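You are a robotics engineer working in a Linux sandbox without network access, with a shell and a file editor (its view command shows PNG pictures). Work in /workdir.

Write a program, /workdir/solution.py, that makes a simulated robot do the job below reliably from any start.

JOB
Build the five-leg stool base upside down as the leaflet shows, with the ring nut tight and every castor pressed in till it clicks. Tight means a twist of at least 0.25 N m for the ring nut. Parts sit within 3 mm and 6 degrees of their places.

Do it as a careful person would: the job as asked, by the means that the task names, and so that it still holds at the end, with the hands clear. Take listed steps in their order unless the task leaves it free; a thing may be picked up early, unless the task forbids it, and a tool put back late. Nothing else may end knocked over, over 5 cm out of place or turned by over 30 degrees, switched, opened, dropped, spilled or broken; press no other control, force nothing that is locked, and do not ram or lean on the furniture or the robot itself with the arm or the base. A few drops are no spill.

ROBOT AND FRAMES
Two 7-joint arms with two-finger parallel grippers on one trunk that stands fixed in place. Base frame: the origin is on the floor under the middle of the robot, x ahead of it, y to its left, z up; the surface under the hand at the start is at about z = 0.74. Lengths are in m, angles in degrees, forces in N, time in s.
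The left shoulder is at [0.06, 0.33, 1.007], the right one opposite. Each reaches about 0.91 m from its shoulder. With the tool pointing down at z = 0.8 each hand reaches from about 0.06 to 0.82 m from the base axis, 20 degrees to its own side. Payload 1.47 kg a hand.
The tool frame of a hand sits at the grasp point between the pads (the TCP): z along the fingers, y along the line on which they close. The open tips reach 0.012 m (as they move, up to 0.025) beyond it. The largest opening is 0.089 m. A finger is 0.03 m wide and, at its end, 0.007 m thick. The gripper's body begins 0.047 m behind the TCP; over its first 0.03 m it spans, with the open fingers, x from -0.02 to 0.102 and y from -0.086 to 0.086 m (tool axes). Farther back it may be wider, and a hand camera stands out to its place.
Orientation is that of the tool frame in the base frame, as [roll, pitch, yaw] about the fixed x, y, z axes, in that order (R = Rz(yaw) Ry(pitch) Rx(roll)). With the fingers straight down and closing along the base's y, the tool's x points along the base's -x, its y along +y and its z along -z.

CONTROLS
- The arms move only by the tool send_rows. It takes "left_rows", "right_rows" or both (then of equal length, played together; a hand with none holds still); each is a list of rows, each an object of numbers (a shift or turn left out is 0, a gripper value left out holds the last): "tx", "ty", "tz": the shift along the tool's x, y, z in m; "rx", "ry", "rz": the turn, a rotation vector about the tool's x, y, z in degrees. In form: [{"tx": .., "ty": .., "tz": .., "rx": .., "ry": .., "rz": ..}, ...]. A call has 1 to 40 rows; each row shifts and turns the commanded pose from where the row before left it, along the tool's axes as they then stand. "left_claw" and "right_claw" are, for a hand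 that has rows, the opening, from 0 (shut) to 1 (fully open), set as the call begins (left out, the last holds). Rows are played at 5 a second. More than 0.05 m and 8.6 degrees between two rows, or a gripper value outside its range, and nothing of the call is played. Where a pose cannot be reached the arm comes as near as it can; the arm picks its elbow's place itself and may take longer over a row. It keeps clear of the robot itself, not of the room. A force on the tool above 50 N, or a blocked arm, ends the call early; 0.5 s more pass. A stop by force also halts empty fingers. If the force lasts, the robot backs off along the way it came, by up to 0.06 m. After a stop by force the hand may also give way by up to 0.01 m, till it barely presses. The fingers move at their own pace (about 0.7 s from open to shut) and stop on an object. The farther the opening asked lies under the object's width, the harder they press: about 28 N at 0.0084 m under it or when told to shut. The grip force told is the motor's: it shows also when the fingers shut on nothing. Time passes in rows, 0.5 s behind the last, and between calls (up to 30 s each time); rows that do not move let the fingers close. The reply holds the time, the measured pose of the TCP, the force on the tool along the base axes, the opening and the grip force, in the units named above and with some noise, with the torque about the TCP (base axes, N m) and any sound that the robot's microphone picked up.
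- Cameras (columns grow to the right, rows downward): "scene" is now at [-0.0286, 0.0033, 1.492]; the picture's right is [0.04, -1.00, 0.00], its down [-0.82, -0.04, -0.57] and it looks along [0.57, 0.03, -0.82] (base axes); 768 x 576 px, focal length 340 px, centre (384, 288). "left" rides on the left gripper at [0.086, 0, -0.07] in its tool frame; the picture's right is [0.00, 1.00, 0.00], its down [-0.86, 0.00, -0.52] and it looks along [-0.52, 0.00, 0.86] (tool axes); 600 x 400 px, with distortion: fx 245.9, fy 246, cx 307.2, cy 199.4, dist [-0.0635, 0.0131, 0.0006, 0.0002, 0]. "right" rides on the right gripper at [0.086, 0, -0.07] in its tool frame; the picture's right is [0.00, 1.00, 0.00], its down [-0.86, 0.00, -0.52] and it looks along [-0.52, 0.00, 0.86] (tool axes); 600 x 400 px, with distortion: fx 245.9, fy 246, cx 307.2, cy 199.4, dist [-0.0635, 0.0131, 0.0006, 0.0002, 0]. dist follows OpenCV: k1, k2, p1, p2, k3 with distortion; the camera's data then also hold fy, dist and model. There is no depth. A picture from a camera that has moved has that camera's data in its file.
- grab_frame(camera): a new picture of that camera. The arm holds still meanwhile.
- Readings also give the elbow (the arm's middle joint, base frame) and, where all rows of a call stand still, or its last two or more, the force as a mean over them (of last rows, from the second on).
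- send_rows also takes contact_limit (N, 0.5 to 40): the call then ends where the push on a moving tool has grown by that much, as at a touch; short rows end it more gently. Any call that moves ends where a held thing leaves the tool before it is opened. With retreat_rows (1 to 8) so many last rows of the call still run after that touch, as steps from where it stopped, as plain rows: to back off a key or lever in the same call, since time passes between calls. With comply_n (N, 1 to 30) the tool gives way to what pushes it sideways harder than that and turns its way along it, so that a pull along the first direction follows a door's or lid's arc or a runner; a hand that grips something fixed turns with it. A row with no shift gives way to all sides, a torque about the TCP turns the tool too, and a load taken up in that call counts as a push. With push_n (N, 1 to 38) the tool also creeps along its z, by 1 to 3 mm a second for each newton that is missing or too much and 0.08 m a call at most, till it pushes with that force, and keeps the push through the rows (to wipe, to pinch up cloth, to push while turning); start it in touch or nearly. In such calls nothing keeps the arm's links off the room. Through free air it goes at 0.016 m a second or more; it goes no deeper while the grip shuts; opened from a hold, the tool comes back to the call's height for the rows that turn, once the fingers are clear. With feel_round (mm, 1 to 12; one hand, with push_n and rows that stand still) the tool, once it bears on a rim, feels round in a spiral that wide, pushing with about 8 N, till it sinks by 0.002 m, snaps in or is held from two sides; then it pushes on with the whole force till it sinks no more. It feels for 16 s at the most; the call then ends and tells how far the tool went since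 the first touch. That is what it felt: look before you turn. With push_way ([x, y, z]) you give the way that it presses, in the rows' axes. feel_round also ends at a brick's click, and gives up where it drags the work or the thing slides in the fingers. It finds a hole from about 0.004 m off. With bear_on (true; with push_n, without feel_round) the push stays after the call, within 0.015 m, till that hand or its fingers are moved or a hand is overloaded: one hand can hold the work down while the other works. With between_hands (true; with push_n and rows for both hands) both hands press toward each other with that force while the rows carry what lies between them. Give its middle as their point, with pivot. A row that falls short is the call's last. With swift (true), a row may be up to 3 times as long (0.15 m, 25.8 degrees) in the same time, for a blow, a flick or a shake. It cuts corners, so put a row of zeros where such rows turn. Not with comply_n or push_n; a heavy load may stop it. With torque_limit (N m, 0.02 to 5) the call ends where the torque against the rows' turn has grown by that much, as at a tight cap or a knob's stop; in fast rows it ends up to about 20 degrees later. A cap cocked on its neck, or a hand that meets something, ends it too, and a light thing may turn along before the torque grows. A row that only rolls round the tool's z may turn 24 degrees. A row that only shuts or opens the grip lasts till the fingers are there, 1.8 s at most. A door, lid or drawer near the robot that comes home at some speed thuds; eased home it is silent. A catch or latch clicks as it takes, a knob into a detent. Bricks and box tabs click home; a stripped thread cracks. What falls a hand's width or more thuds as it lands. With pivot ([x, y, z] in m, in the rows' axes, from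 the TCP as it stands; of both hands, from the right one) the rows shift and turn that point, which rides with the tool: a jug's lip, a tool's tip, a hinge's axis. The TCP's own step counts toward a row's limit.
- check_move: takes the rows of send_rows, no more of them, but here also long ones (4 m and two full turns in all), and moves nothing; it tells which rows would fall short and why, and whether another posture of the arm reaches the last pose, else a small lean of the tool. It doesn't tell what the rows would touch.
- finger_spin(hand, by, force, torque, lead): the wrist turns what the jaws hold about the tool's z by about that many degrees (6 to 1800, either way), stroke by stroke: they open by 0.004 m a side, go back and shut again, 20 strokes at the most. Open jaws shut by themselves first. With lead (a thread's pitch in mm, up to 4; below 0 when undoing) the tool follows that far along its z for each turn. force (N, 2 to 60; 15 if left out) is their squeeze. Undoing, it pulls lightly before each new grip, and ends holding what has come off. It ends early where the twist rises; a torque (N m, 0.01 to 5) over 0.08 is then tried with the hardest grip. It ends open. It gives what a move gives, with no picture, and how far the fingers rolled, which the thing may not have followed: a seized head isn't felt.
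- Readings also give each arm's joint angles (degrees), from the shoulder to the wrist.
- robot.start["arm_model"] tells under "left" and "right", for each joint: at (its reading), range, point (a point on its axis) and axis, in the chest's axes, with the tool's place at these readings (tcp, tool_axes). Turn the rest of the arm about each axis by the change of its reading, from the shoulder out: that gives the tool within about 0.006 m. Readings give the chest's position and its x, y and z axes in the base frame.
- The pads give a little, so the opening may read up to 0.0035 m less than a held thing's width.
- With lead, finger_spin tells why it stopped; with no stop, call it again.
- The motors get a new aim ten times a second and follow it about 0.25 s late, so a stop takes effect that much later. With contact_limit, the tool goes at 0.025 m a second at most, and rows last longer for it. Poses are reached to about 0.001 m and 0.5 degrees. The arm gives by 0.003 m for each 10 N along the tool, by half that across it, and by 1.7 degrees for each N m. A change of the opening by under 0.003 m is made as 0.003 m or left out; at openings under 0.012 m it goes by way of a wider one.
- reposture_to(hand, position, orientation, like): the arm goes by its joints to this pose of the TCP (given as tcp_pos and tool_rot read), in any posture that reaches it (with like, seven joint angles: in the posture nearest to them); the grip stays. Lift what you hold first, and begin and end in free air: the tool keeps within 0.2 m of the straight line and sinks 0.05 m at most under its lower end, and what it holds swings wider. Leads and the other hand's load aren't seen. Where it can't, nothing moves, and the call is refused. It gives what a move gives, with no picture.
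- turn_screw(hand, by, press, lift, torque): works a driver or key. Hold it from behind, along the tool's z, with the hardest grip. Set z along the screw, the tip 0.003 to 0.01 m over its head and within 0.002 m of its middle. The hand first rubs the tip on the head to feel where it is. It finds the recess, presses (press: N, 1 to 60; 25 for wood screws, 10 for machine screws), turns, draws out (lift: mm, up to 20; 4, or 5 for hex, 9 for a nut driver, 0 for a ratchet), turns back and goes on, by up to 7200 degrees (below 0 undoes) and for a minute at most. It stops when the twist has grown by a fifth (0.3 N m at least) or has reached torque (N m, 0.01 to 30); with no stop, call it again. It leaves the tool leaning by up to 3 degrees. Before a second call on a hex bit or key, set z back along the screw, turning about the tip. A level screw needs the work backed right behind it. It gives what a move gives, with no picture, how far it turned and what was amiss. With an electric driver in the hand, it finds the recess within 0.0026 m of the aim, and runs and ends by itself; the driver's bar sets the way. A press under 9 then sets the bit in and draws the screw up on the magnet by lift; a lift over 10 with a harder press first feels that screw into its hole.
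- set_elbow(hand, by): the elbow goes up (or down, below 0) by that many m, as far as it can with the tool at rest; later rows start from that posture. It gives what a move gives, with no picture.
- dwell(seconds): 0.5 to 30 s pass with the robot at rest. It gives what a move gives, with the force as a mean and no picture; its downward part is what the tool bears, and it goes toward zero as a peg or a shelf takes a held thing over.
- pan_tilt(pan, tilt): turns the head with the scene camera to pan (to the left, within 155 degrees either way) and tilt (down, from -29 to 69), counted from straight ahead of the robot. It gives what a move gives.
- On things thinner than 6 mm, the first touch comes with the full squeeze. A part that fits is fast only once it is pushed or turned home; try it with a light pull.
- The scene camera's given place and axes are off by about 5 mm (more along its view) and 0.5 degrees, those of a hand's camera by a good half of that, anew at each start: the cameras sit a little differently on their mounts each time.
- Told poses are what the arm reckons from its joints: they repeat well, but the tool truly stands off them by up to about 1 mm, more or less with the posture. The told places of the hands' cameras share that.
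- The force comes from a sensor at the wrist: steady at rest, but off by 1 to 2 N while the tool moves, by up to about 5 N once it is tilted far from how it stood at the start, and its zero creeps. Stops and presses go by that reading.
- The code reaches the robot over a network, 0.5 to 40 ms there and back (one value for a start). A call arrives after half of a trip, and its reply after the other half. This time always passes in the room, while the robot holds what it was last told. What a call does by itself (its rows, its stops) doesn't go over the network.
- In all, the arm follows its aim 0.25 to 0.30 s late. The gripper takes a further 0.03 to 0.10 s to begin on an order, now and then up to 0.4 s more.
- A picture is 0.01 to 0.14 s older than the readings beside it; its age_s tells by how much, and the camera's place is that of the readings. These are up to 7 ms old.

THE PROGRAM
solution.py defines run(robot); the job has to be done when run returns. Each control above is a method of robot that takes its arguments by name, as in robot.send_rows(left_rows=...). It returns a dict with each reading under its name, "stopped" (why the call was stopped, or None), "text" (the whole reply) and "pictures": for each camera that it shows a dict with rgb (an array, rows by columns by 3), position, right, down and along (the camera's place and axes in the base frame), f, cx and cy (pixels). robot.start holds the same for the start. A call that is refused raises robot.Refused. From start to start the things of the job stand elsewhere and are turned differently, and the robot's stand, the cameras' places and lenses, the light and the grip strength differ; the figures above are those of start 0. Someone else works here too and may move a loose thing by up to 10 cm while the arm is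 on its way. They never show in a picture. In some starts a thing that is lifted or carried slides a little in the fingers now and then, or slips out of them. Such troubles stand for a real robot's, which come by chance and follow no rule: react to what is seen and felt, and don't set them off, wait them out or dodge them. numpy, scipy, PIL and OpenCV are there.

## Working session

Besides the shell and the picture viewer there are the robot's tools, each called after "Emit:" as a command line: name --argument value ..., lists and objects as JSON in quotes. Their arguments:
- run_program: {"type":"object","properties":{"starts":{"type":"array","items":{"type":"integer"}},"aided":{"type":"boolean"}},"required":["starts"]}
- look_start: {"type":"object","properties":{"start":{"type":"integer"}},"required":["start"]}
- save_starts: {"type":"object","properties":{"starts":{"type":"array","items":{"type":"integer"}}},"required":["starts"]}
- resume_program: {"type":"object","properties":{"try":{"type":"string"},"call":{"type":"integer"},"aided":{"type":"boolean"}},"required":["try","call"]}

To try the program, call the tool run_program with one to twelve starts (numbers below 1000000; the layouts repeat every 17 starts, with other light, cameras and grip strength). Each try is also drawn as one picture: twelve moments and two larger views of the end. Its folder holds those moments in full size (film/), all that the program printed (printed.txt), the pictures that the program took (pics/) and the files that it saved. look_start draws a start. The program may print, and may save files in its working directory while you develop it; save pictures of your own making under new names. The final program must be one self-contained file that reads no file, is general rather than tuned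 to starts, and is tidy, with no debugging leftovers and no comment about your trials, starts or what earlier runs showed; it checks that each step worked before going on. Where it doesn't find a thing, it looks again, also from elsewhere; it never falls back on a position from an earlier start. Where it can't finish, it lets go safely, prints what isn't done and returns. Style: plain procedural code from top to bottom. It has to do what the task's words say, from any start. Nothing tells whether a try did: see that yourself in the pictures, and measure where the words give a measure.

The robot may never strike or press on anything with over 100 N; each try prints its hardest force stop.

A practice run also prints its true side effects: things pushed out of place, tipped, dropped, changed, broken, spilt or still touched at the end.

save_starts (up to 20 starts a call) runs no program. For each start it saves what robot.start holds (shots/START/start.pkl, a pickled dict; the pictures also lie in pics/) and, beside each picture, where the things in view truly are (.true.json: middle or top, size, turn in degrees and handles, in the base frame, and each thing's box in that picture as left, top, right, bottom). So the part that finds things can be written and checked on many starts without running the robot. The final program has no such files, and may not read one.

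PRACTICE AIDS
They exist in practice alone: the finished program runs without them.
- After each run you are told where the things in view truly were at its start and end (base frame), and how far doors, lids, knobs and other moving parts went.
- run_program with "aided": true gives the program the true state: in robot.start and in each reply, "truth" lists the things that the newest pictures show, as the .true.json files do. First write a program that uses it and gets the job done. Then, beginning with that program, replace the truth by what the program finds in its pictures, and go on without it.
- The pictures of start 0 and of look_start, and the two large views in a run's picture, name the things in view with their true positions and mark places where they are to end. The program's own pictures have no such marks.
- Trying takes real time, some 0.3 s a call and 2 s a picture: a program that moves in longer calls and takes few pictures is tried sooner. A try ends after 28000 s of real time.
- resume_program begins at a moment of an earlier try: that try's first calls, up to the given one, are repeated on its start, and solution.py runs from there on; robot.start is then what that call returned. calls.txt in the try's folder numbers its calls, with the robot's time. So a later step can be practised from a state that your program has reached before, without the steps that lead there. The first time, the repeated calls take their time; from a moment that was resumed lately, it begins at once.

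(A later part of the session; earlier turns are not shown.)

View /workdir/v/m0.png

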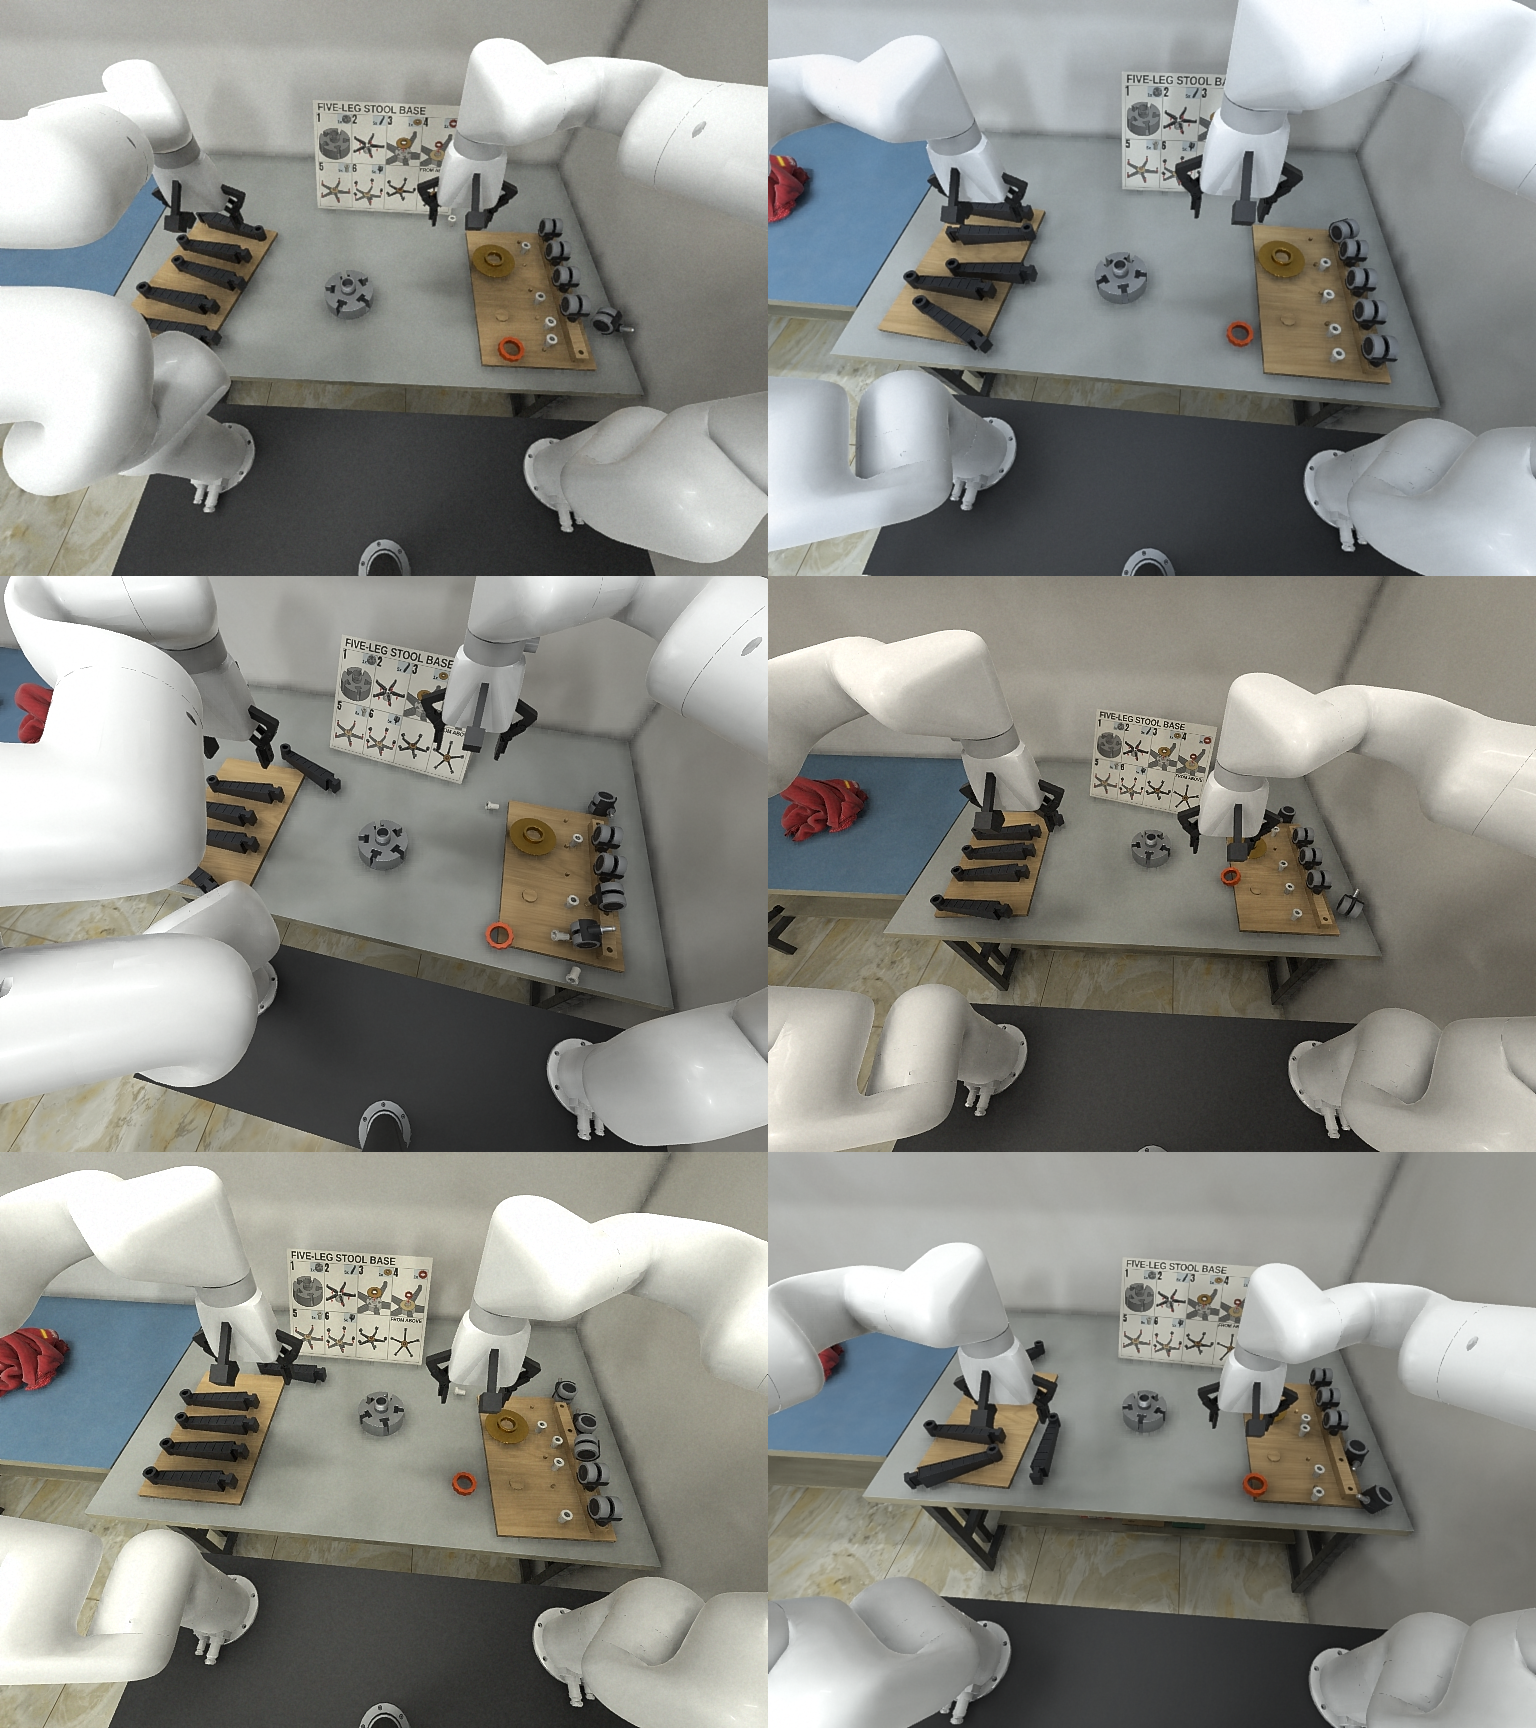

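View /workdir/v/leaf.png

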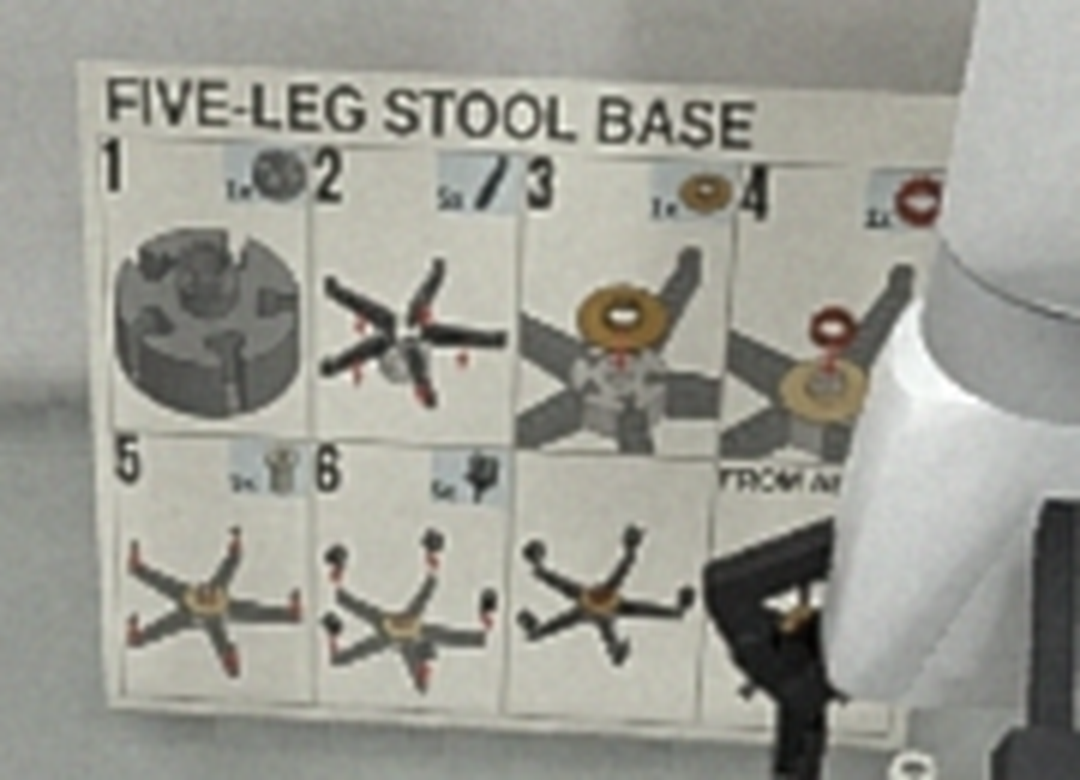

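View /workdir/v/m1.png

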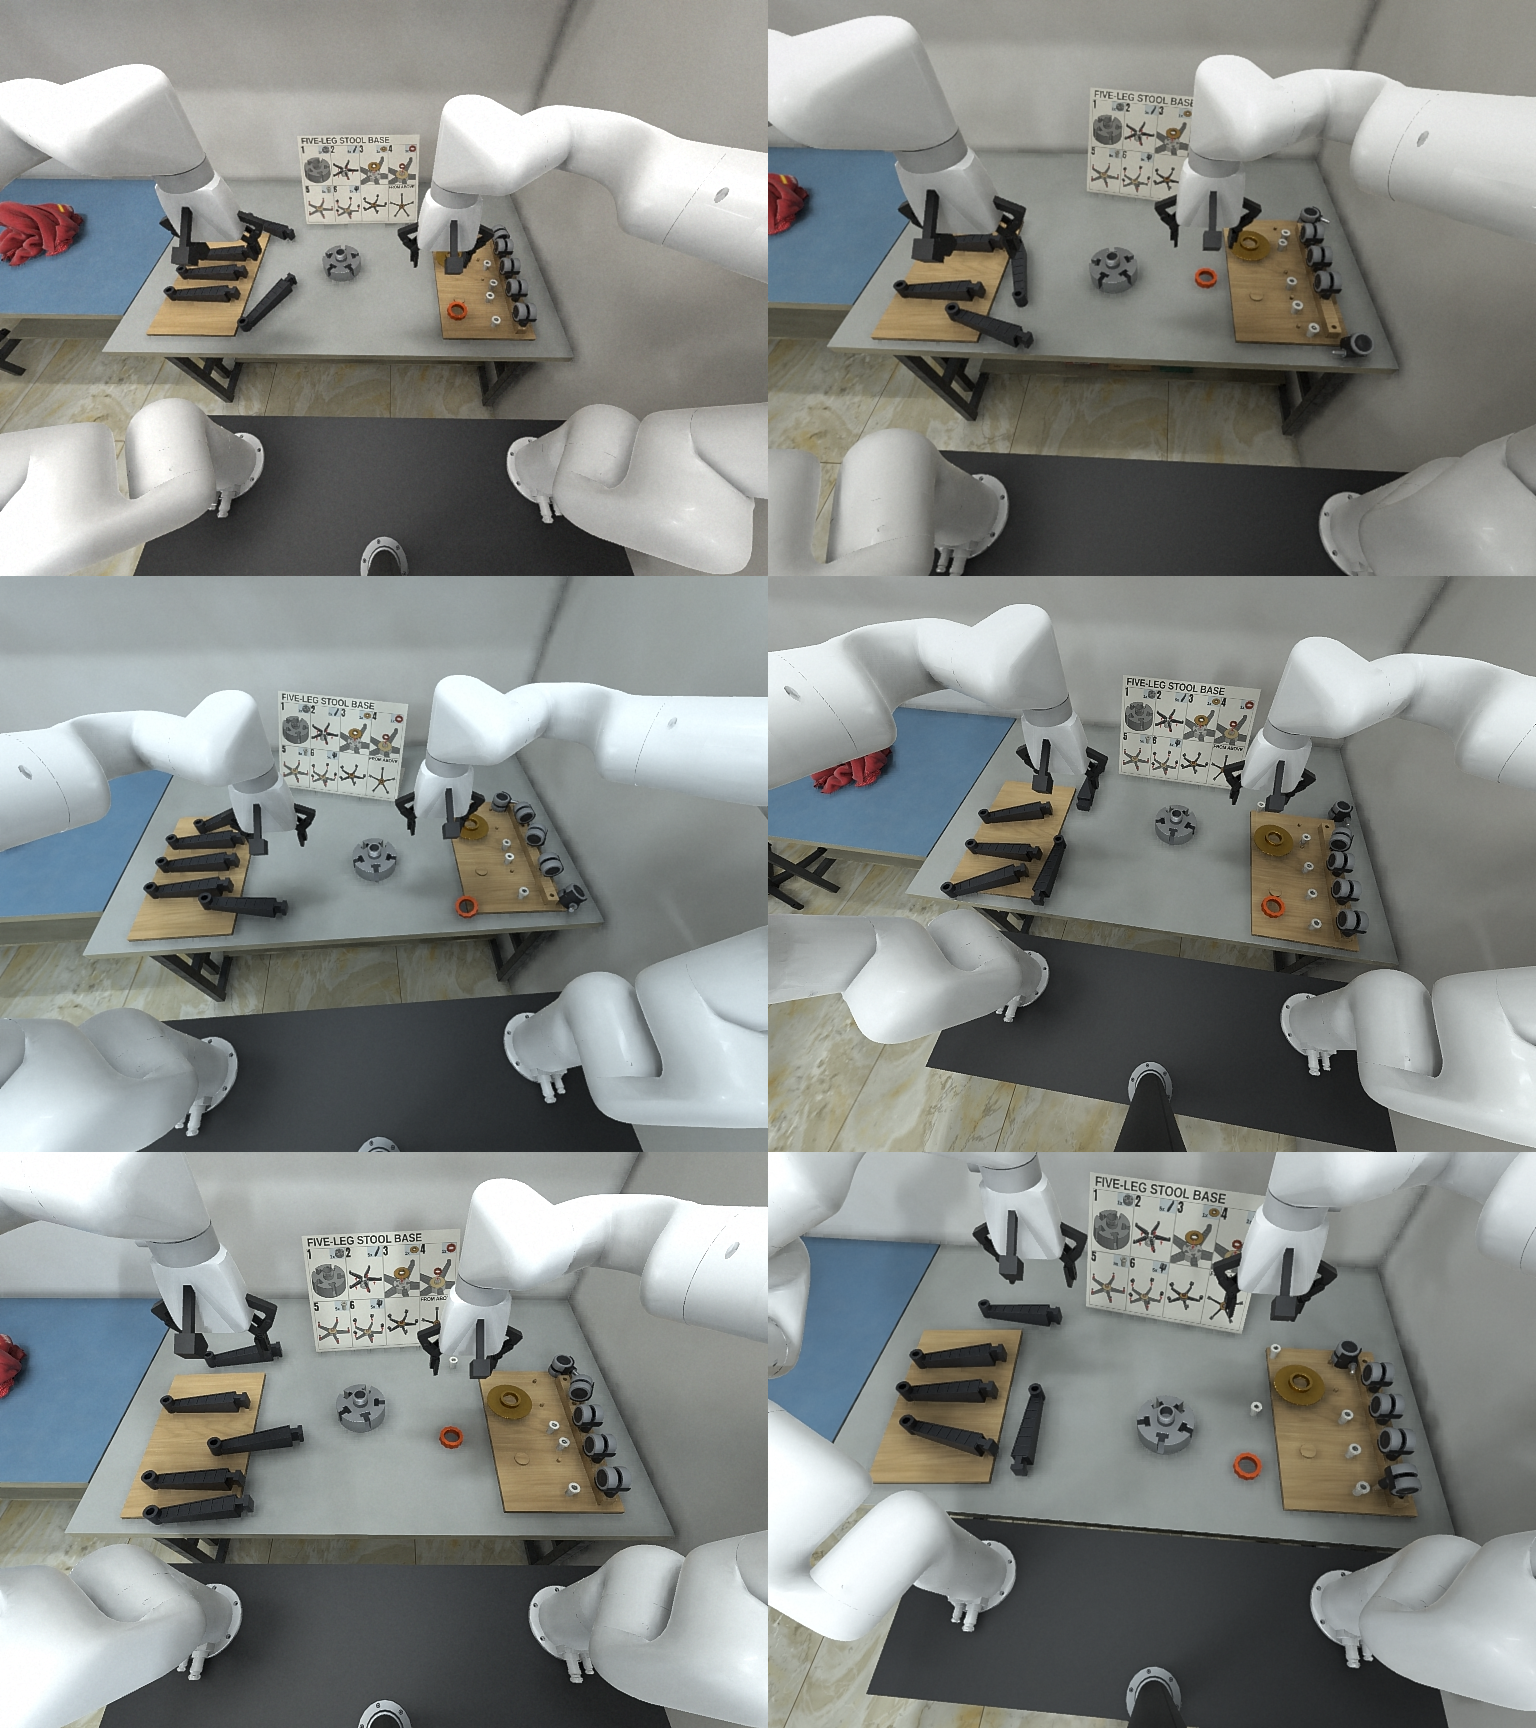

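View /workdir/v/m2.png

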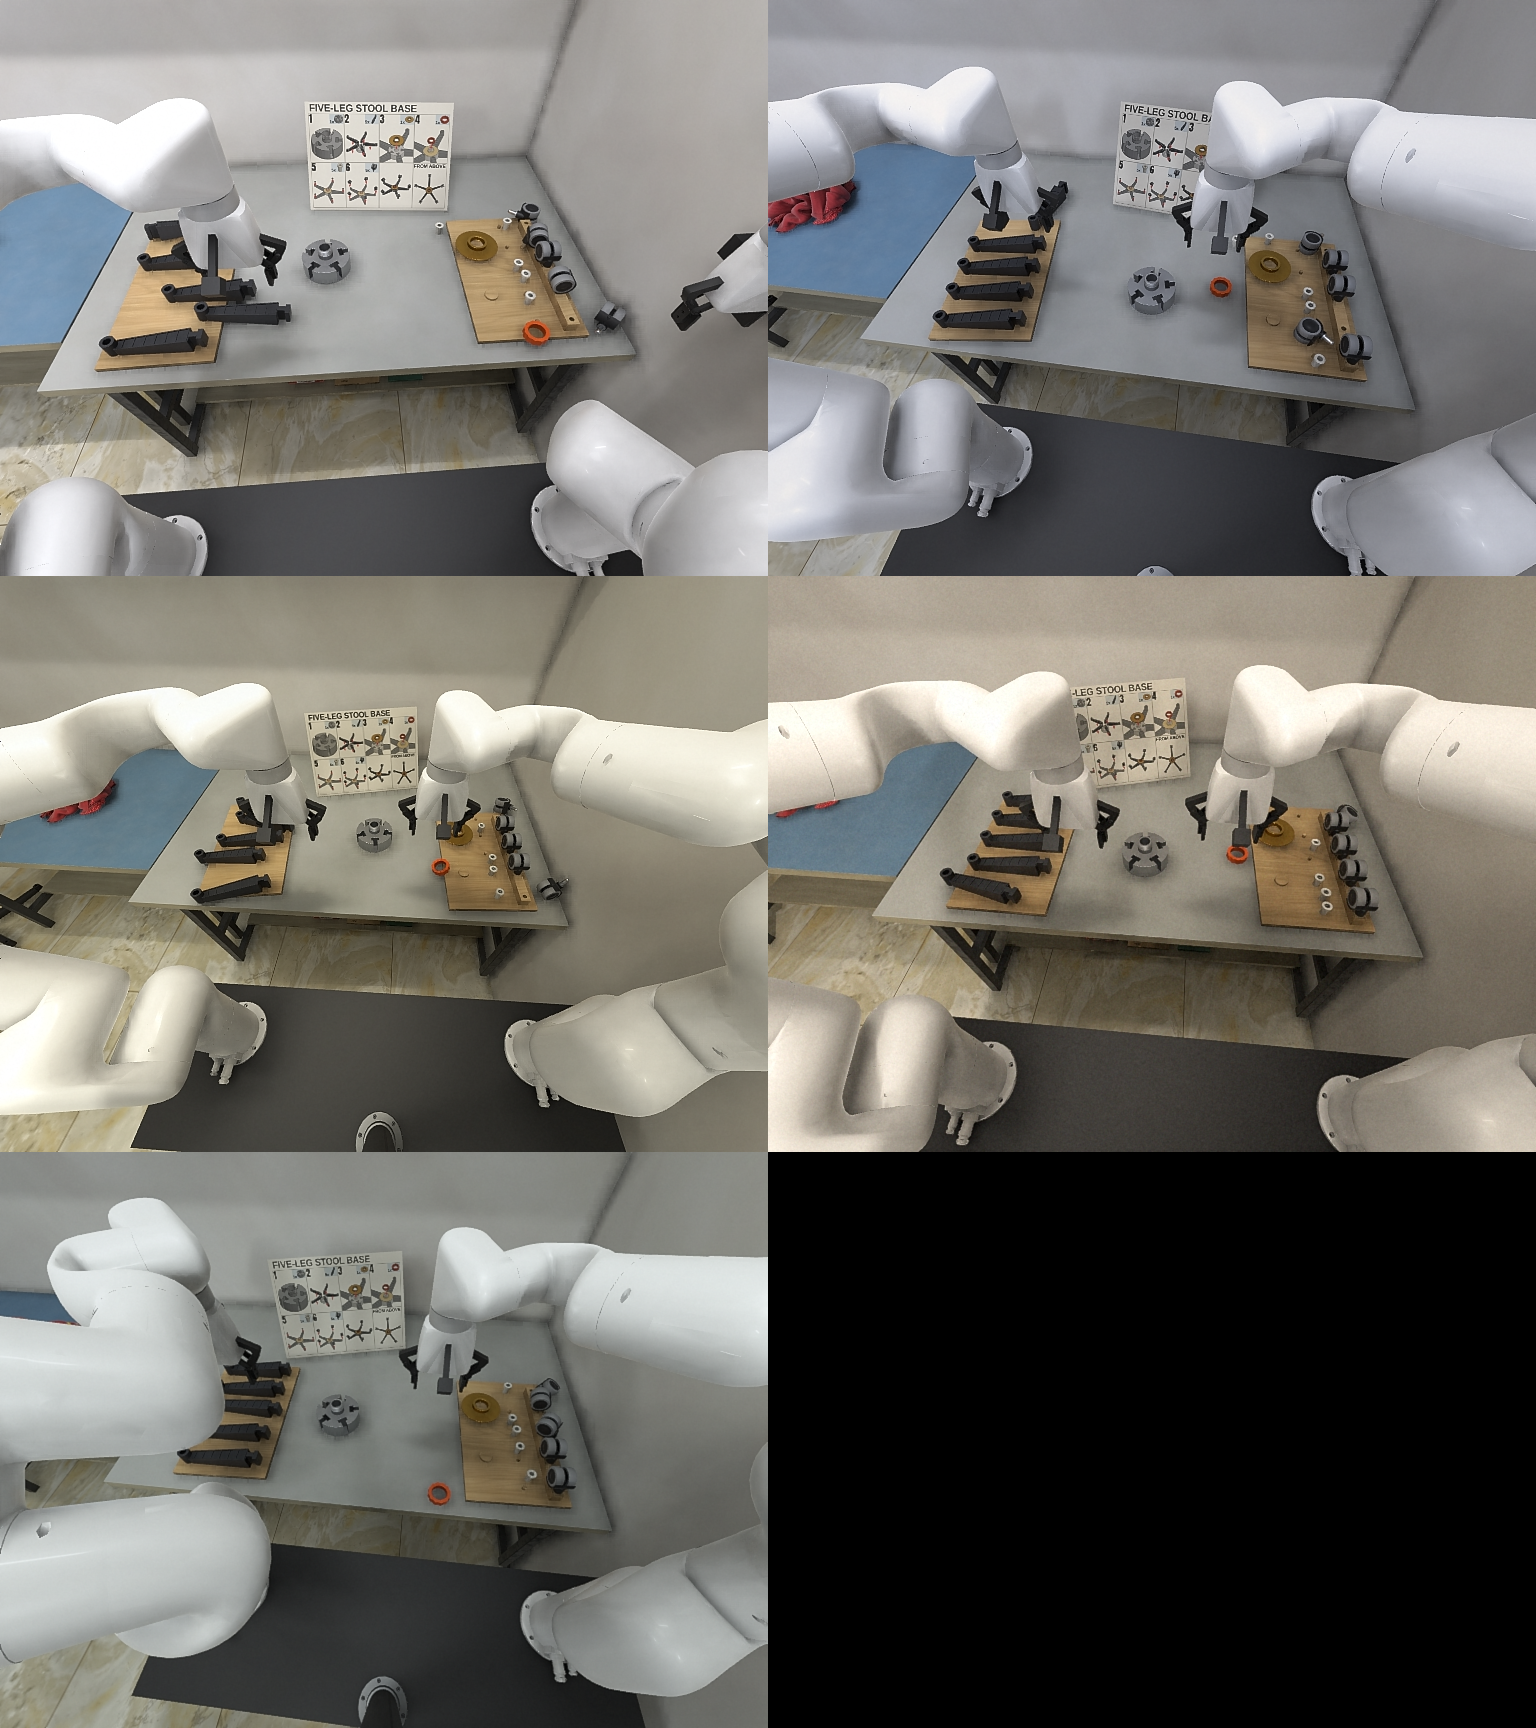

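```bash
cd /workdir; sed -n '120,400p' v/truth.txt | sed -e 's/\[0.215, 0.036, 0.046\]//; s/\[0.055, 0.048, 0.083\]//; s/\[0.023, 0.023, 0.031\]//; s/\[0.114, 0.114, 0.016\]//; s/\[0.124, 0.124, 0.075\]//; s/\[0.055, 0.055, 0.018\]//; s/\[0\.[0-9]*, 0\.[0-9]*\] *$//; s/base //; s/grey //; s/socket //; s/0\././g; s/,//g' | tr -d '\n' | sed 's/start/\nstart/g; s/  */ /g'
```

```text
start 7 leg [.428 .409 .772] 72.0 7 leg [.524 .561 .775] 9.0 0 leg [.606 .39 .763] -164.0 0 leg [.692 .562 .775] 9.0 0 leg [.855 .592 .77] -125.0 7 castor [.411 -.405 .772] 1.0 90 castor [.555 -.378 .796] .0 3 castor [.639 -.378 .796] .0 3 locking plate [.725 -.222 .768] -9.0 0 ring nut [.611 -.099 .749] -33.0 0 slotted hub [.617 .142 .777] 64.0 0 insert [.447 -.331 .767] 1.0 0 insert [.51 -.307 .767] -114.0 0 insert [.583 -.307 .767] 38.0 0 insert [.719 -.308 .767] -9.0 0 insert [.758 -.323 .767] -7.0 0 
start 8 leg [.42 .311 .772] 83.0 7 leg [.478 .461 .775] 9.0 0 leg [.562 .461 .775] 9.0 0 leg [.646 .461 .775] 9.0 0 leg [.749 .41 .775] 117.0 0 castor [.379 -.526 .777] 36.0 110 castor [.471 -.5 .791] 87.0 9 castor [.578 -.501 .791] 58.0 10 locking plate [.668 -.334 .768] -92.0 0 ring nut [.383 -.259 .758] -38.0 20 slotted hub [.552 -.028 .777] 164.0 0 insert [.407 -.412 .767] -92.0 0 insert [.524 -.41 .767] -115.0 0 insert [.575 -.417 .767] -92.0 0 insert [.77 -.313 .767] 171.0 0 insert [.771 -.233 .755] -107.0 0 
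start 9 leg [.28 .503 .775] 116.0 0 leg [.348 .353 .763] 1.0 0 leg [.382 .498 .775] 91.0 0 leg [.521 .516 .775] 107.0 0 leg [.692 .323 .756] -3.0 90 castor [.288 -.427 .796] -1.0 3 castor [.372 -.428 .796] -1.0 3 castor [.456 -.43 .796] -1.0 3 locking plate [.544 -.275 .768] -91.0 0 ring nut [.324 -.261 .761] -24.0 0 slotted hub [.558 .021 .777] 157.0 0 insert [.285 -.357 .767] -91.0 0 insert [.369 -.358 .767] -91.0 0 insert [.453 -.36 .767] -91.0 0 insert [.554 -.365 .767] 163.0 0 insert [.664 -.239 .767] 96.0 0 
start 10 leg [.264 .391 .775] 97.0 0 leg [.335 .425 .775] 9.0 0 leg [.442 .307 .772] 105.0 7 leg [.556 .461 .775] 93.0 0 leg [.745 .411 .763] 101.0 0 castor [.321 -.478 .796] .0 3 castor [.405 -.478 .796] .0 3 castor [.489 -.478 .796] .0 3 locking plate [.575 -.322 .768] -9.0 0 ring nut [.469 -.162 .749] 164.0 0 slotted hub [.55 .064 .777] 37.0 0 insert [.317 -.408 .767] -9.0 0 insert [.436 -.419 .767] -18.0 0 insert [.485 -.408 .767] -9.0 0 insert [.71 -.294 .755] 9.0 0 insert [.72 -.19 .755] -41.0 0 
start 11 leg [.326 .468 .775] 77.0 0 leg [.366 .308 .763] 3.0 0 leg [.439 .508 .775] 95.0 0 leg [.539 .514 .775] 99.0 0 leg [.707 .413 .763] 86.0 0 castor [.289 -.441 .791] -89.0 10 castor [.368 -.448 .796] 2.0 3 castor [.452 -.446 .796] 2.0 3 locking plate [.534 -.288 .768] -89.0 0 ring nut [.32 -.163 .749] 71.0 0 slotted hub [.399 .015 .777] 12.0 0 insert [.278 -.38 .767] -89.0 0 insert [.362 -.378 .767] -89.0 0 insert [.446 -.376 .767] -89.0 0 insert [.459 -.184 .755] 104.0 0 insert [.623 -.234 .767] -31.0 0 
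start 12 leg [.456 .454 .775] 91.0 0 leg [.529 .276 .77] 88.0 5 leg [.596 .367 .775] 9.0 0 leg [.708 .459 .775] 91.0 0 leg [.845 .477 .773] -71.0 14 castor [.455 -.569 .768] -49.0 96 castor [.55 -.484 .791] 87.0 10 castor [.639 -.478 .796] .0 3 locking plate [.725 -.322 .768] -9.0 0 ring nut [.433 -.393 .761] -162.0 0 slotted hub [.689 .089 .777] -21.0 0 insert [.526 -.404 .767] -22.0 0 insert [.596 -.415 .767] -104.0 0 insert [.635 -.408 .767] -9.0 0 insert [.799 -.425 .767] 92.0 0 insert [.805 -.231 .755] 18.0 0 
start 13 leg [.349 .489 .775] 97.0 0 leg [.432 .5 .775] 97.0 0 leg [.516 .51 .775] 97.0 0 leg [.599 .52 .775] 97.0 0 leg [.783 .457 .77] 171.0 5 castor [.371 -.378 .796] .0 3 castor [.411 -.306 .776] 135.0 90 castor [.539 -.378 .796] .0 3 locking plate [.625 -.222 .768] -9.0 0 ring nut [.544 -.092 .749] -153.0 0 slotted hub [.498 .089 .777] -24.0 0 insert [.348 -.309 .767] 154.0 0 insert [.492 -.308 .767] -157.0 0 insert [.535 -.308 .767] -9.0 0 insert [.712 -.131 .755] -161.0 0 insert [.721 -.223 .767] -172.0 0 
start 14 leg [.418 .469 .775] 108.0 0 leg [.542 .523 .775] 95.0 0 leg [.619 .484 .775] 98.0 0 leg [.705 .463 .775] 79.0 0 leg [.84 .498 .773] 123.0 12 castor [.483 -.484 .779] 105.0 153 castor [.545 -.385 .796] 3.0 3 castor [.629 -.38 .796] 3.0 3 locking plate [.707 -.22 .768] -87.0 0 ring nut [.552 -.155 .758] 124.0 20 slotted hub [.675 .069 .777] -118.0 0 insert [.453 -.319 .767] -87.0 0 insert [.537 -.315 .767] -87.0 0 insert [.586 -.32 .767] 145.0 0 insert [.729 -.307 .767] 127.0 0 insert [.818 -.177 .767] 154.0 0 
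start 15 leg [.461 .482 .775] 76.0 0 leg [.534 .431 .775] 89.0 0 leg [.618 .431 .775] 89.0 0 leg [.702 .43 .775] 89.0 0 leg [.786 .429 .775] 89.0 0 castor [.471 -.428 .796] .0 3 castor [.555 -.428 .796] .0 3 castor [.639 -.428 .796] .0 3 locking plate [.725 -.272 .768] -9.0 0 ring nut [.64 -.166 .749] 15.0 0 slotted hub [.607 .085 .777] -157.0 0 insert [.467 -.358 .767] -9.0 0 insert [.507 -.364 .767] -35.0 0 insert [.551 -.358 .767] -9.0 0 insert [.672 -.373 .767] -41.0 0 insert [.814 -.22 .767] -5.0 0 
start 16 leg [.361 .482 .775] 92.0 0 leg [.445 .485 .775] 92.0 0 leg [.538 .477 .775] 87.0 0 leg [.612 .491 .775] 92.0 0 leg [.696 .494 .775] 92.0 0 castor [.366 -.383 .796] 2.0 3 castor [.45 -.381 .796] 2.0 3 castor [.53 -.389 .791] 54.0 10 locking plate [.616 -.221 .768] -89.0 0 ring nut [.325 -.099 .749] 175.0 0 slotted hub [.542 .199 .777] -167.0 0 insert [.389 -.327 .767] -88.0 0 insert [.471 -.31 .767] 24.0 0 insert [.528 -.309 .767] -89.0 0 insert [.569 -.303 .767] 91.0 0 insert [.696 -.305 .767] -89.0 0 
```

```bash
cd /workdir; cat > solution.py <<'EOF'
import time, os, sys
import numpy as np
from scipy.spatial.transform import Rotation as Rot

S = {}

def pose(hand):
    r = S['last']
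    return np.array(r[hand + '_tcp_pos']), Rot.from_euler('xyz', r[hand + '_tool_rot'], degrees=True).as_matrix()

def down(yaw=0.0, tilt=0.0):
    return Rot.from_euler('z', yaw, degrees=True).as_matrix() @ np.diag([-1., 1, -1]) @ Rot.from_euler('y', tilt, degrees=True).as_matrix()

def move(robot, hand, p1, R1, **kw):
    p0, R0 = pose(hand)
    rv = Rot.from_matrix(R0.T @ R1).as_rotvec()
    n = int(max(1, np.ceil(np.linalg.norm(p1 - p0) / 0.04), np.ceil(np.degrees(np.linalg.norm(rv)) / 8)))
    rows = []
    for i in range(n):
        Ri = R0 @ Rot.from_rotvec(rv * i / n).as_matrix()
        t = Ri.T @ (np.array(p1) - p0) / n
        w = np.degrees(rv) / n
        rows.append(dict(zip(('tx', 'ty', 'tz', 'rx', 'ry', 'rz'), map(float, [*t, *w]))))
    t0 = time.time()
    r = robot.send_rows(**{hand + '_rows': rows}, **kw)
    S['last'] = r
    p, R = pose(hand)
    print(hand, 'n', n, 't', r['t'], 'real %.1f' % (time.time() - t0), 'err', np.round((p - p1) * 1000, 1), round(np.degrees(Rot.from_matrix(R.T @ R1).magnitude()), 2), r['stopped'], list(r.get('pictures', {})), r[hand + '_joint angles'])
    return r

def look(robot, hand, target, dist, yaw, tilt):
    R = down(yaw, tilt)
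    along = R @ np.array([-0.518, 0, 0.855])
    cam = np.array(target) - along * dist
    p = cam - R @ np.array([0.086, 0, -0.07])
    p0, R0 = pose(hand)
    move(robot, hand, p, R)
    t0 = time.time()
    r = robot.grab_frame(camera=hand)
    print('pic', r['t'], 'real %.1f' % (time.time() - t0), np.round(p, 3))
    return r

def run(robot):
    print(os.getcwd(), os.path.exists('/workdir/v/truth.txt'), os.cpu_count())
    S['last'] = robot.start
    hub = [0.444, 0.114, 0.79]
    r = look(robot, 'left', hub, 0.2, 0, 0)
    print(r['text']); print([k for k in r])
    print(S['last']['text'])
    look(robot, 'left', hub, 0.17, 0, 31)
    look(robot, 'left', hub, 0.17, -60, 0)
    look(robot, 'left', hub, 0.17, -120, 0)
    look(robot, 'left', hub, 0.17, 0, -25)
    look(robot, 'left', [0.405, 0.54, 0.78], 0.18, 0, 0)
    look(robot, 'left', [0.405, 0.54, 0.78], 0.17, 0, 31)
    look(robot, 'left', [0.319, 0.511, 0.78], 0.18, 0, -20)
    look(robot, 'left', [0.30, 0.42, 0.78], 0.16, 45, 0)
    look(robot, 'right', [0.575, -0.272, 0.77], 0.17, 0, 0)
    look(robot, 'right', [0.575, -0.272, 0.77], 0.17, 0, 31)
    look(robot, 'right', [0.33, -0.32, 0.77], 0.16, 0, 0)
    look(robot, 'right', [0.39, -0.48, 0.79], 0.18, 0, 0)
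    look(robot, 'right', [0.39, -0.48, 0.79], 0.18, -60, 0)
    look(robot, 'right', [0.45, -0.1, 0.85], 0.2, 0, 0)
    look(robot, 'right', [0.82, -0.0, 0.85], 0.25, 0, -35)
    r = robot.check_move(right_rows=[{'tz': 0.1}, {'rz': 300}])
    print(r)
    robot.grab_frame(camera='scene')
EOF
```

```text
(no output)
```

Emit:
run_program --starts '[0]' --aided true

```text
start 0: the program crashed; ended at 2 s after 2 calls; force stops 0; side effects: none; picture: runs/002_start0/film.png
truly, at the start (base frame, m): slotted hub middle [0.444, 0.114, 0.777], turned 144.0 degrees; locking plate middle [0.575, -0.272, 0.768], turned -90.0 degrees; base leg middle [0.319, 0.511, 0.775], turned 80.0 degrees; socket insert middle [0.332, -0.368, 0.767], turned -10.0 degrees; base leg middle [0.405, 0.54, 0.775], turned 77.0 degrees; socket insert middle [0.378, -0.376, 0.767], turned -123.0 degrees; base leg middle [0.486, 0.489, 0.775], turned 71.0 degrees; socket insert middle [0.449, -0.367, 0.767], turned -149.0 degrees; base leg middle [0.569, 0.502, 0.775], turned 77.0 degrees; socket insert middle [0.726, -0.168, 0.755], turned 6.0 degrees; base leg middle [0.662, 0.48, 0.775], turned -107.0 degrees; socket insert middle [0.617, -0.363, 0.767], turned 46.0 degrees; ring nut middle [0.311, -0.277, 0.761], turned 162.0 degrees; grey castor middle [0.389, -0.53, 0.774], turned 49.0 degrees; grey castor middle [0.405, -0.428, 0.796], turned 0.0 degrees; grey castor middle [0.489, -0.428, 0.796], turned 0.0 degrees
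truly, at the end (base frame, m): slotted hub middle [0.444, 0.114, 0.777], turned 144.0 degrees; locking plate middle [0.575, -0.272, 0.768], turned -90.0 degrees; base leg middle [0.319, 0.511, 0.775], turned 80.0 degrees; socket insert middle [0.332, -0.368, 0.767], turned -10.0 degrees; base leg middle [0.405, 0.54, 0.775], turned 77.0 degrees; socket insert middle [0.378, -0.376, 0.767], turned -123.0 degrees; base leg middle [0.486, 0.489, 0.775], turned 71.0 degrees; socket insert middle [0.449, -0.367, 0.767], turned -149.0 degrees; base leg middle [0.569, 0.502, 0.775], turned 77.0 degrees; socket insert middle [0.726, -0.168, 0.755], turned 6.0 degrees; base leg middle [0.662, 0.48, 0.775], turned -107.0 degrees; socket insert middle [0.617, -0.363, 0.767], turned 46.0 degrees; ring nut middle [0.311, -0.277, 0.761], turned 162.0 degrees; grey castor middle [0.389, -0.53, 0.774], turned 49.0 degrees; grey castor middle [0.405, -0.428, 0.796], turned 0.0 degrees; grey castor middle [0.489, -0.428, 0.796], turned 0.0 degrees
/workdir/runs/002_start0 True 2
left n 8 t 2.2 real 1.8 err [-0.5  0.6 -0.4] 0.24 None [] [-62.6, -49.5, 81.4, 129.2, 52.4, 71.2, 171.6]
Traceback (most recent call last):
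  File "solution.py", line 47, in run
    r = look(robot, 'left', hub, 0.2, 0, 0)
  File "solution.py", line 40, in look
    print('pic', r['t'], 'real %.1f' % (time.time() - t0), np.round(p, 3))
                 ~^^^^^
KeyError: 't'
```

```bash
cd /workdir; sed -i "s/print('pic', r\['t'\], /print('pic', /" solution.py; ls -la runs/002_start0 runs/002_start0/*/; cat runs/002_start0/calls.txt | cut -c1-300
```

```text
runs/002_start0:
total 852
drwxr-xr-x 4 agent agent   4096 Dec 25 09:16 .
drwxr-xr-x 3 agent agent   4096 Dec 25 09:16 ..
-rw-r--r-- 1 agent agent     37 Jan  1  1970 calls.txt
drwxr-xr-x 2 agent agent   4096 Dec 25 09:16 film
-rw-r--r-- 1 agent agent 841776 Jan  1  1970 film.png
drwxr-xr-x 2 agent agent   4096 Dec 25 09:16 pics
-rw-r--r-- 1 agent agent    623 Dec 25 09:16 printed.txt
-rw-r--r-- 1 agent agent   2871 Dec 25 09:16 solution.py

runs/002_start0/film/:
total 2648
drwxr-xr-x 2 agent agent   4096 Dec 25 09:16 .
drwxr-xr-x 4 agent agent   4096 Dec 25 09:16 ..
-rw-r--r-- 1 agent agent 217627 Jan  1  1970 00_0s.png
-rw-r--r-- 1 agent agent 217627 Jan  1  1970 01_0s.png
-rw-r--r-- 1 agent agent 217627 Jan  1  1970 02_0s.png
-rw-r--r-- 1 agent agent 217627 Jan  1  1970 03_0s.png
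-rw-r--r-- 1 agent agent 217627 Jan  1  1970 04_0s.png
-rw-r--r-- 1 agent agent 217627 Jan  1  1970 05_0s.png
-rw-r--r-- 1 agent agent 225750 Jan  1  1970 06_2s.png
-rw-r--r-- 1 agent agent 225750 Jan  1  1970 07_2s.png
-rw-r--r-- 1 agent agent 225750 Jan  1  1970 08_2s.png
-rw-r--r-- 1 agent agent 225750 Jan  1  1970 09_2s.png
-rw-r--r-- 1 agent agent 225750 Jan  1  1970 10_2s.png
-rw-r--r-- 1 agent agent 225750 Jan  1  1970 11_2s.png

runs/002_start0/pics/:
total 1728
drwxr-xr-x 2 agent agent   4096 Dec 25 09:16 .
drwxr-xr-x 4 agent agent   4096 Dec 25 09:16 ..
-rw-r--r-- 1 agent agent    273 Jan  1  1970 000_left.json
-rw-r--r-- 1 agent agent 379024 Jan  1  1970 000_left.png
-rw-r--r-- 1 agent agent    275 Jan  1  1970 000_right.json
-rw-r--r-- 1 agent agent 316186 Jan  1  1970 000_right.png
-rw-r--r-- 1 agent agent    196 Jan  1  1970 000_scene.json
-rw-r--r-- 1 agent agent 672229 Jan  1  1970 000_scene.png
-rw-r--r-- 1 agent agent    274 Jan  1  1970 002_left.json
-rw-r--r-- 1 agent agent 366978 Jan  1  1970 002_left.png
1 2.2 s send_rows
2 2.2 s grab_frame
```

Emit:
run_program --starts '[0]' --aided true

```text
start 0: the program ran to its end; ended at 36 s after 34 calls; force stops 0; side effects: none; picture: runs/003_start0/film.png
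truly, at the start (base frame, m): slotted hub middle [0.444, 0.114, 0.777], turned 144.0 degrees; locking plate middle [0.575, -0.272, 0.768], turned -90.0 degrees; base leg middle [0.319, 0.511, 0.775], turned 80.0 degrees; socket insert middle [0.332, -0.368, 0.767], turned -10.0 degrees; base leg middle [0.405, 0.54, 0.775], turned 77.0 degrees; socket insert middle [0.378, -0.376, 0.767], turned -123.0 degrees; base leg middle [0.486, 0.489, 0.775], turned 71.0 degrees; socket insert middle [0.449, -0.367, 0.767], turned -149.0 degrees; base leg middle [0.569, 0.502, 0.775], turned 77.0 degrees; socket insert middle [0.726, -0.168, 0.755], turned 6.0 degrees; base leg middle [0.662, 0.48, 0.775], turned -107.0 degrees; socket insert middle [0.617, -0.363, 0.767], turned 46.0 degrees; ring nut middle [0.311, -0.277, 0.761], turned 162.0 degrees; grey castor middle [0.389, -0.53, 0.774], turned 49.0 degrees; grey castor middle [0.405, -0.428, 0.796], turned 0.0 degrees; grey castor middle [0.489, -0.428, 0.796], turned 0.0 degrees
truly, at the end (base frame, m): slotted hub middle [0.444, 0.114, 0.777], turned 144.0 degrees; locking plate middle [0.575, -0.272, 0.768], turned -90.0 degrees; base leg middle [0.319, 0.511, 0.775], turned 80.0 degrees; socket insert middle [0.332, -0.368, 0.767], turned -10.0 degrees; base leg middle [0.405, 0.54, 0.775], turned 77.0 degrees; socket insert middle [0.378, -0.376, 0.767], turned -123.0 degrees; base leg middle [0.486, 0.489, 0.775], turned 71.0 degrees; socket insert middle [0.449, -0.367, 0.767], turned -149.0 degrees; base leg middle [0.569, 0.502, 0.775], turned 77.0 degrees; socket insert middle [0.726, -0.168, 0.755], turned 6.0 degrees; base leg middle [0.662, 0.48, 0.775], turned -107.0 degrees; socket insert middle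 [0.617, -0.363, 0.767], turned 46.0 degrees; ring nut middle [0.311, -0.277, 0.761], turned 162.0 degrees; grey castor middle [0.389, -0.53, 0.774], turned 49.0 degrees; grey castor middle [0.405, -0.428, 0.796], turned 0.0 degrees; grey castor middle [0.489, -0.428, 0.796], turned 0.0 degrees
.1] 0.09 None [] [-6.1, 44.7, 53.0, 84.5, -72.1, 51.7, -109.9]
pic real 1.2 [ 0.702 -0.     0.943]
{'stopped': None, 'text': 'every row is in reach', 'every row is in reach': '', 'truth': [{'name': 'slotted hub', 'centre': [0.444, 0.114, 0.777], 'size': [0.124, 0.124, 0.075], 'yaw': 144.0, 'tilt': 0, 'foot_top_z': [0.74, 0.815]}, {'name': 'locking plate', 'centre': [0.575, -0.272, 0.768], 'size': [0.114, 0.114, 0.016], 'yaw': -90.0, 'tilt': 0, 'foot_top_z': [0.76, 0.776]}, {'name': 'base leg', 'centre': [0.319, 0.511, 0.775], 'size': [0.215, 0.036, 0.046], 'yaw': 80.0, 'tilt': 0, 'foot_top_z': [0.752, 0.797]}, {'name': 'socket insert', 'centre': [0.332, -0.368, 0.767], 'size': [0.023, 0.023, 0.031], 'yaw': -10.0, 'tilt': 0, 'foot_top_z': [0.752, 0.783]}, {'name': 'base leg', 'centre': [0.405, 0.54, 0.775], 'size': [0.215, 0.036, 0.046], 'yaw': 77.0, 'tilt': 0, 'foot_top_z': [0.752, 0.797]}, {'name': 'socket insert', 'centre': [0.378, -0.376, 0.767], 'size': [0.023, 0.023, 0.031], 'yaw': -123.0, 'tilt': 0, 'foot_top_z': [0.752, 0.783]}, {'name': 'base leg', 'centre': [0.486, 0.489, 0.775], 'size': [0.215, 0.036, 0.046], 'yaw': 71.0, 'tilt': 0, 'foot_top_z': [0.752, 0.797]}, {'name': 'socket insert', 'centre': [0.449, -0.367, 0.767], 'size': [0.023, 0.023, 0.031], 'yaw': -149.0, 'tilt': 0, 'foot_top_z': [0.752, 0.783]}, {'name': 'base leg', 'centre': [0.569, 0.502, 0.775], 'size': [0.215, 0.036, 0.046], 'yaw': 77.0, 'tilt': 0, 'foot_top_z': [0.752, 0.797]}, {'name': 'socket insert',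 'centre': [0.726, -0.168, 0.755], 'size': [0.023, 0.023, 0.031], 'yaw': 6.0, 'tilt': 0, 'foot_top_z': [0.74, 0.771]}, {'name': 'base leg', 'centre': [0.662, 0.48, 0.775], 'size': [0.215, 0.036, 0.046], 'yaw': -107.0, 'tilt': 0, 'foot_top_z': [0.752, 0.797]}, {'name': 'socket insert', 'centre': [0.617, -0.363, 0.767], 'size': [0.023, 0.023, 0.031], 'yaw': 46.0, 'tilt': 0, 'foot_top_z': [0.752, 0.783]}, {'name': 'ring nut', 'centre': [0.311, -0.277, 0.761], 'size': [0.055, 0.055, 0.018], 'yaw': 162.0, 'tilt': 0, 'foot_top_z': [0.752, 0.77]}, {'name': 'grey castor', 'centre': [0.389, -0.53, 0.774], 'size': [0.055, 0.048, 0.083], 'yaw': 49.0, 'tilt': 129, 'foot_top_z': [0.726, 0.821]}, {'name': 'grey castor', 'centre': [0.405, -0.428, 0.796], 'size': [0.055, 0.048, 0.083], 'yaw': 0.0, 'tilt': 3, 'foot_top_z': [0.753, 0.839]}, {'name': 'grey castor', 'centre': [0.489, -0.428, 0.796], 'size': [0.055, 0.048, 0.083], 'yaw': 0.0, 'tilt': 3, 'foot_top_z': [0.753, 0.839]}], 'pictures': {}}
```

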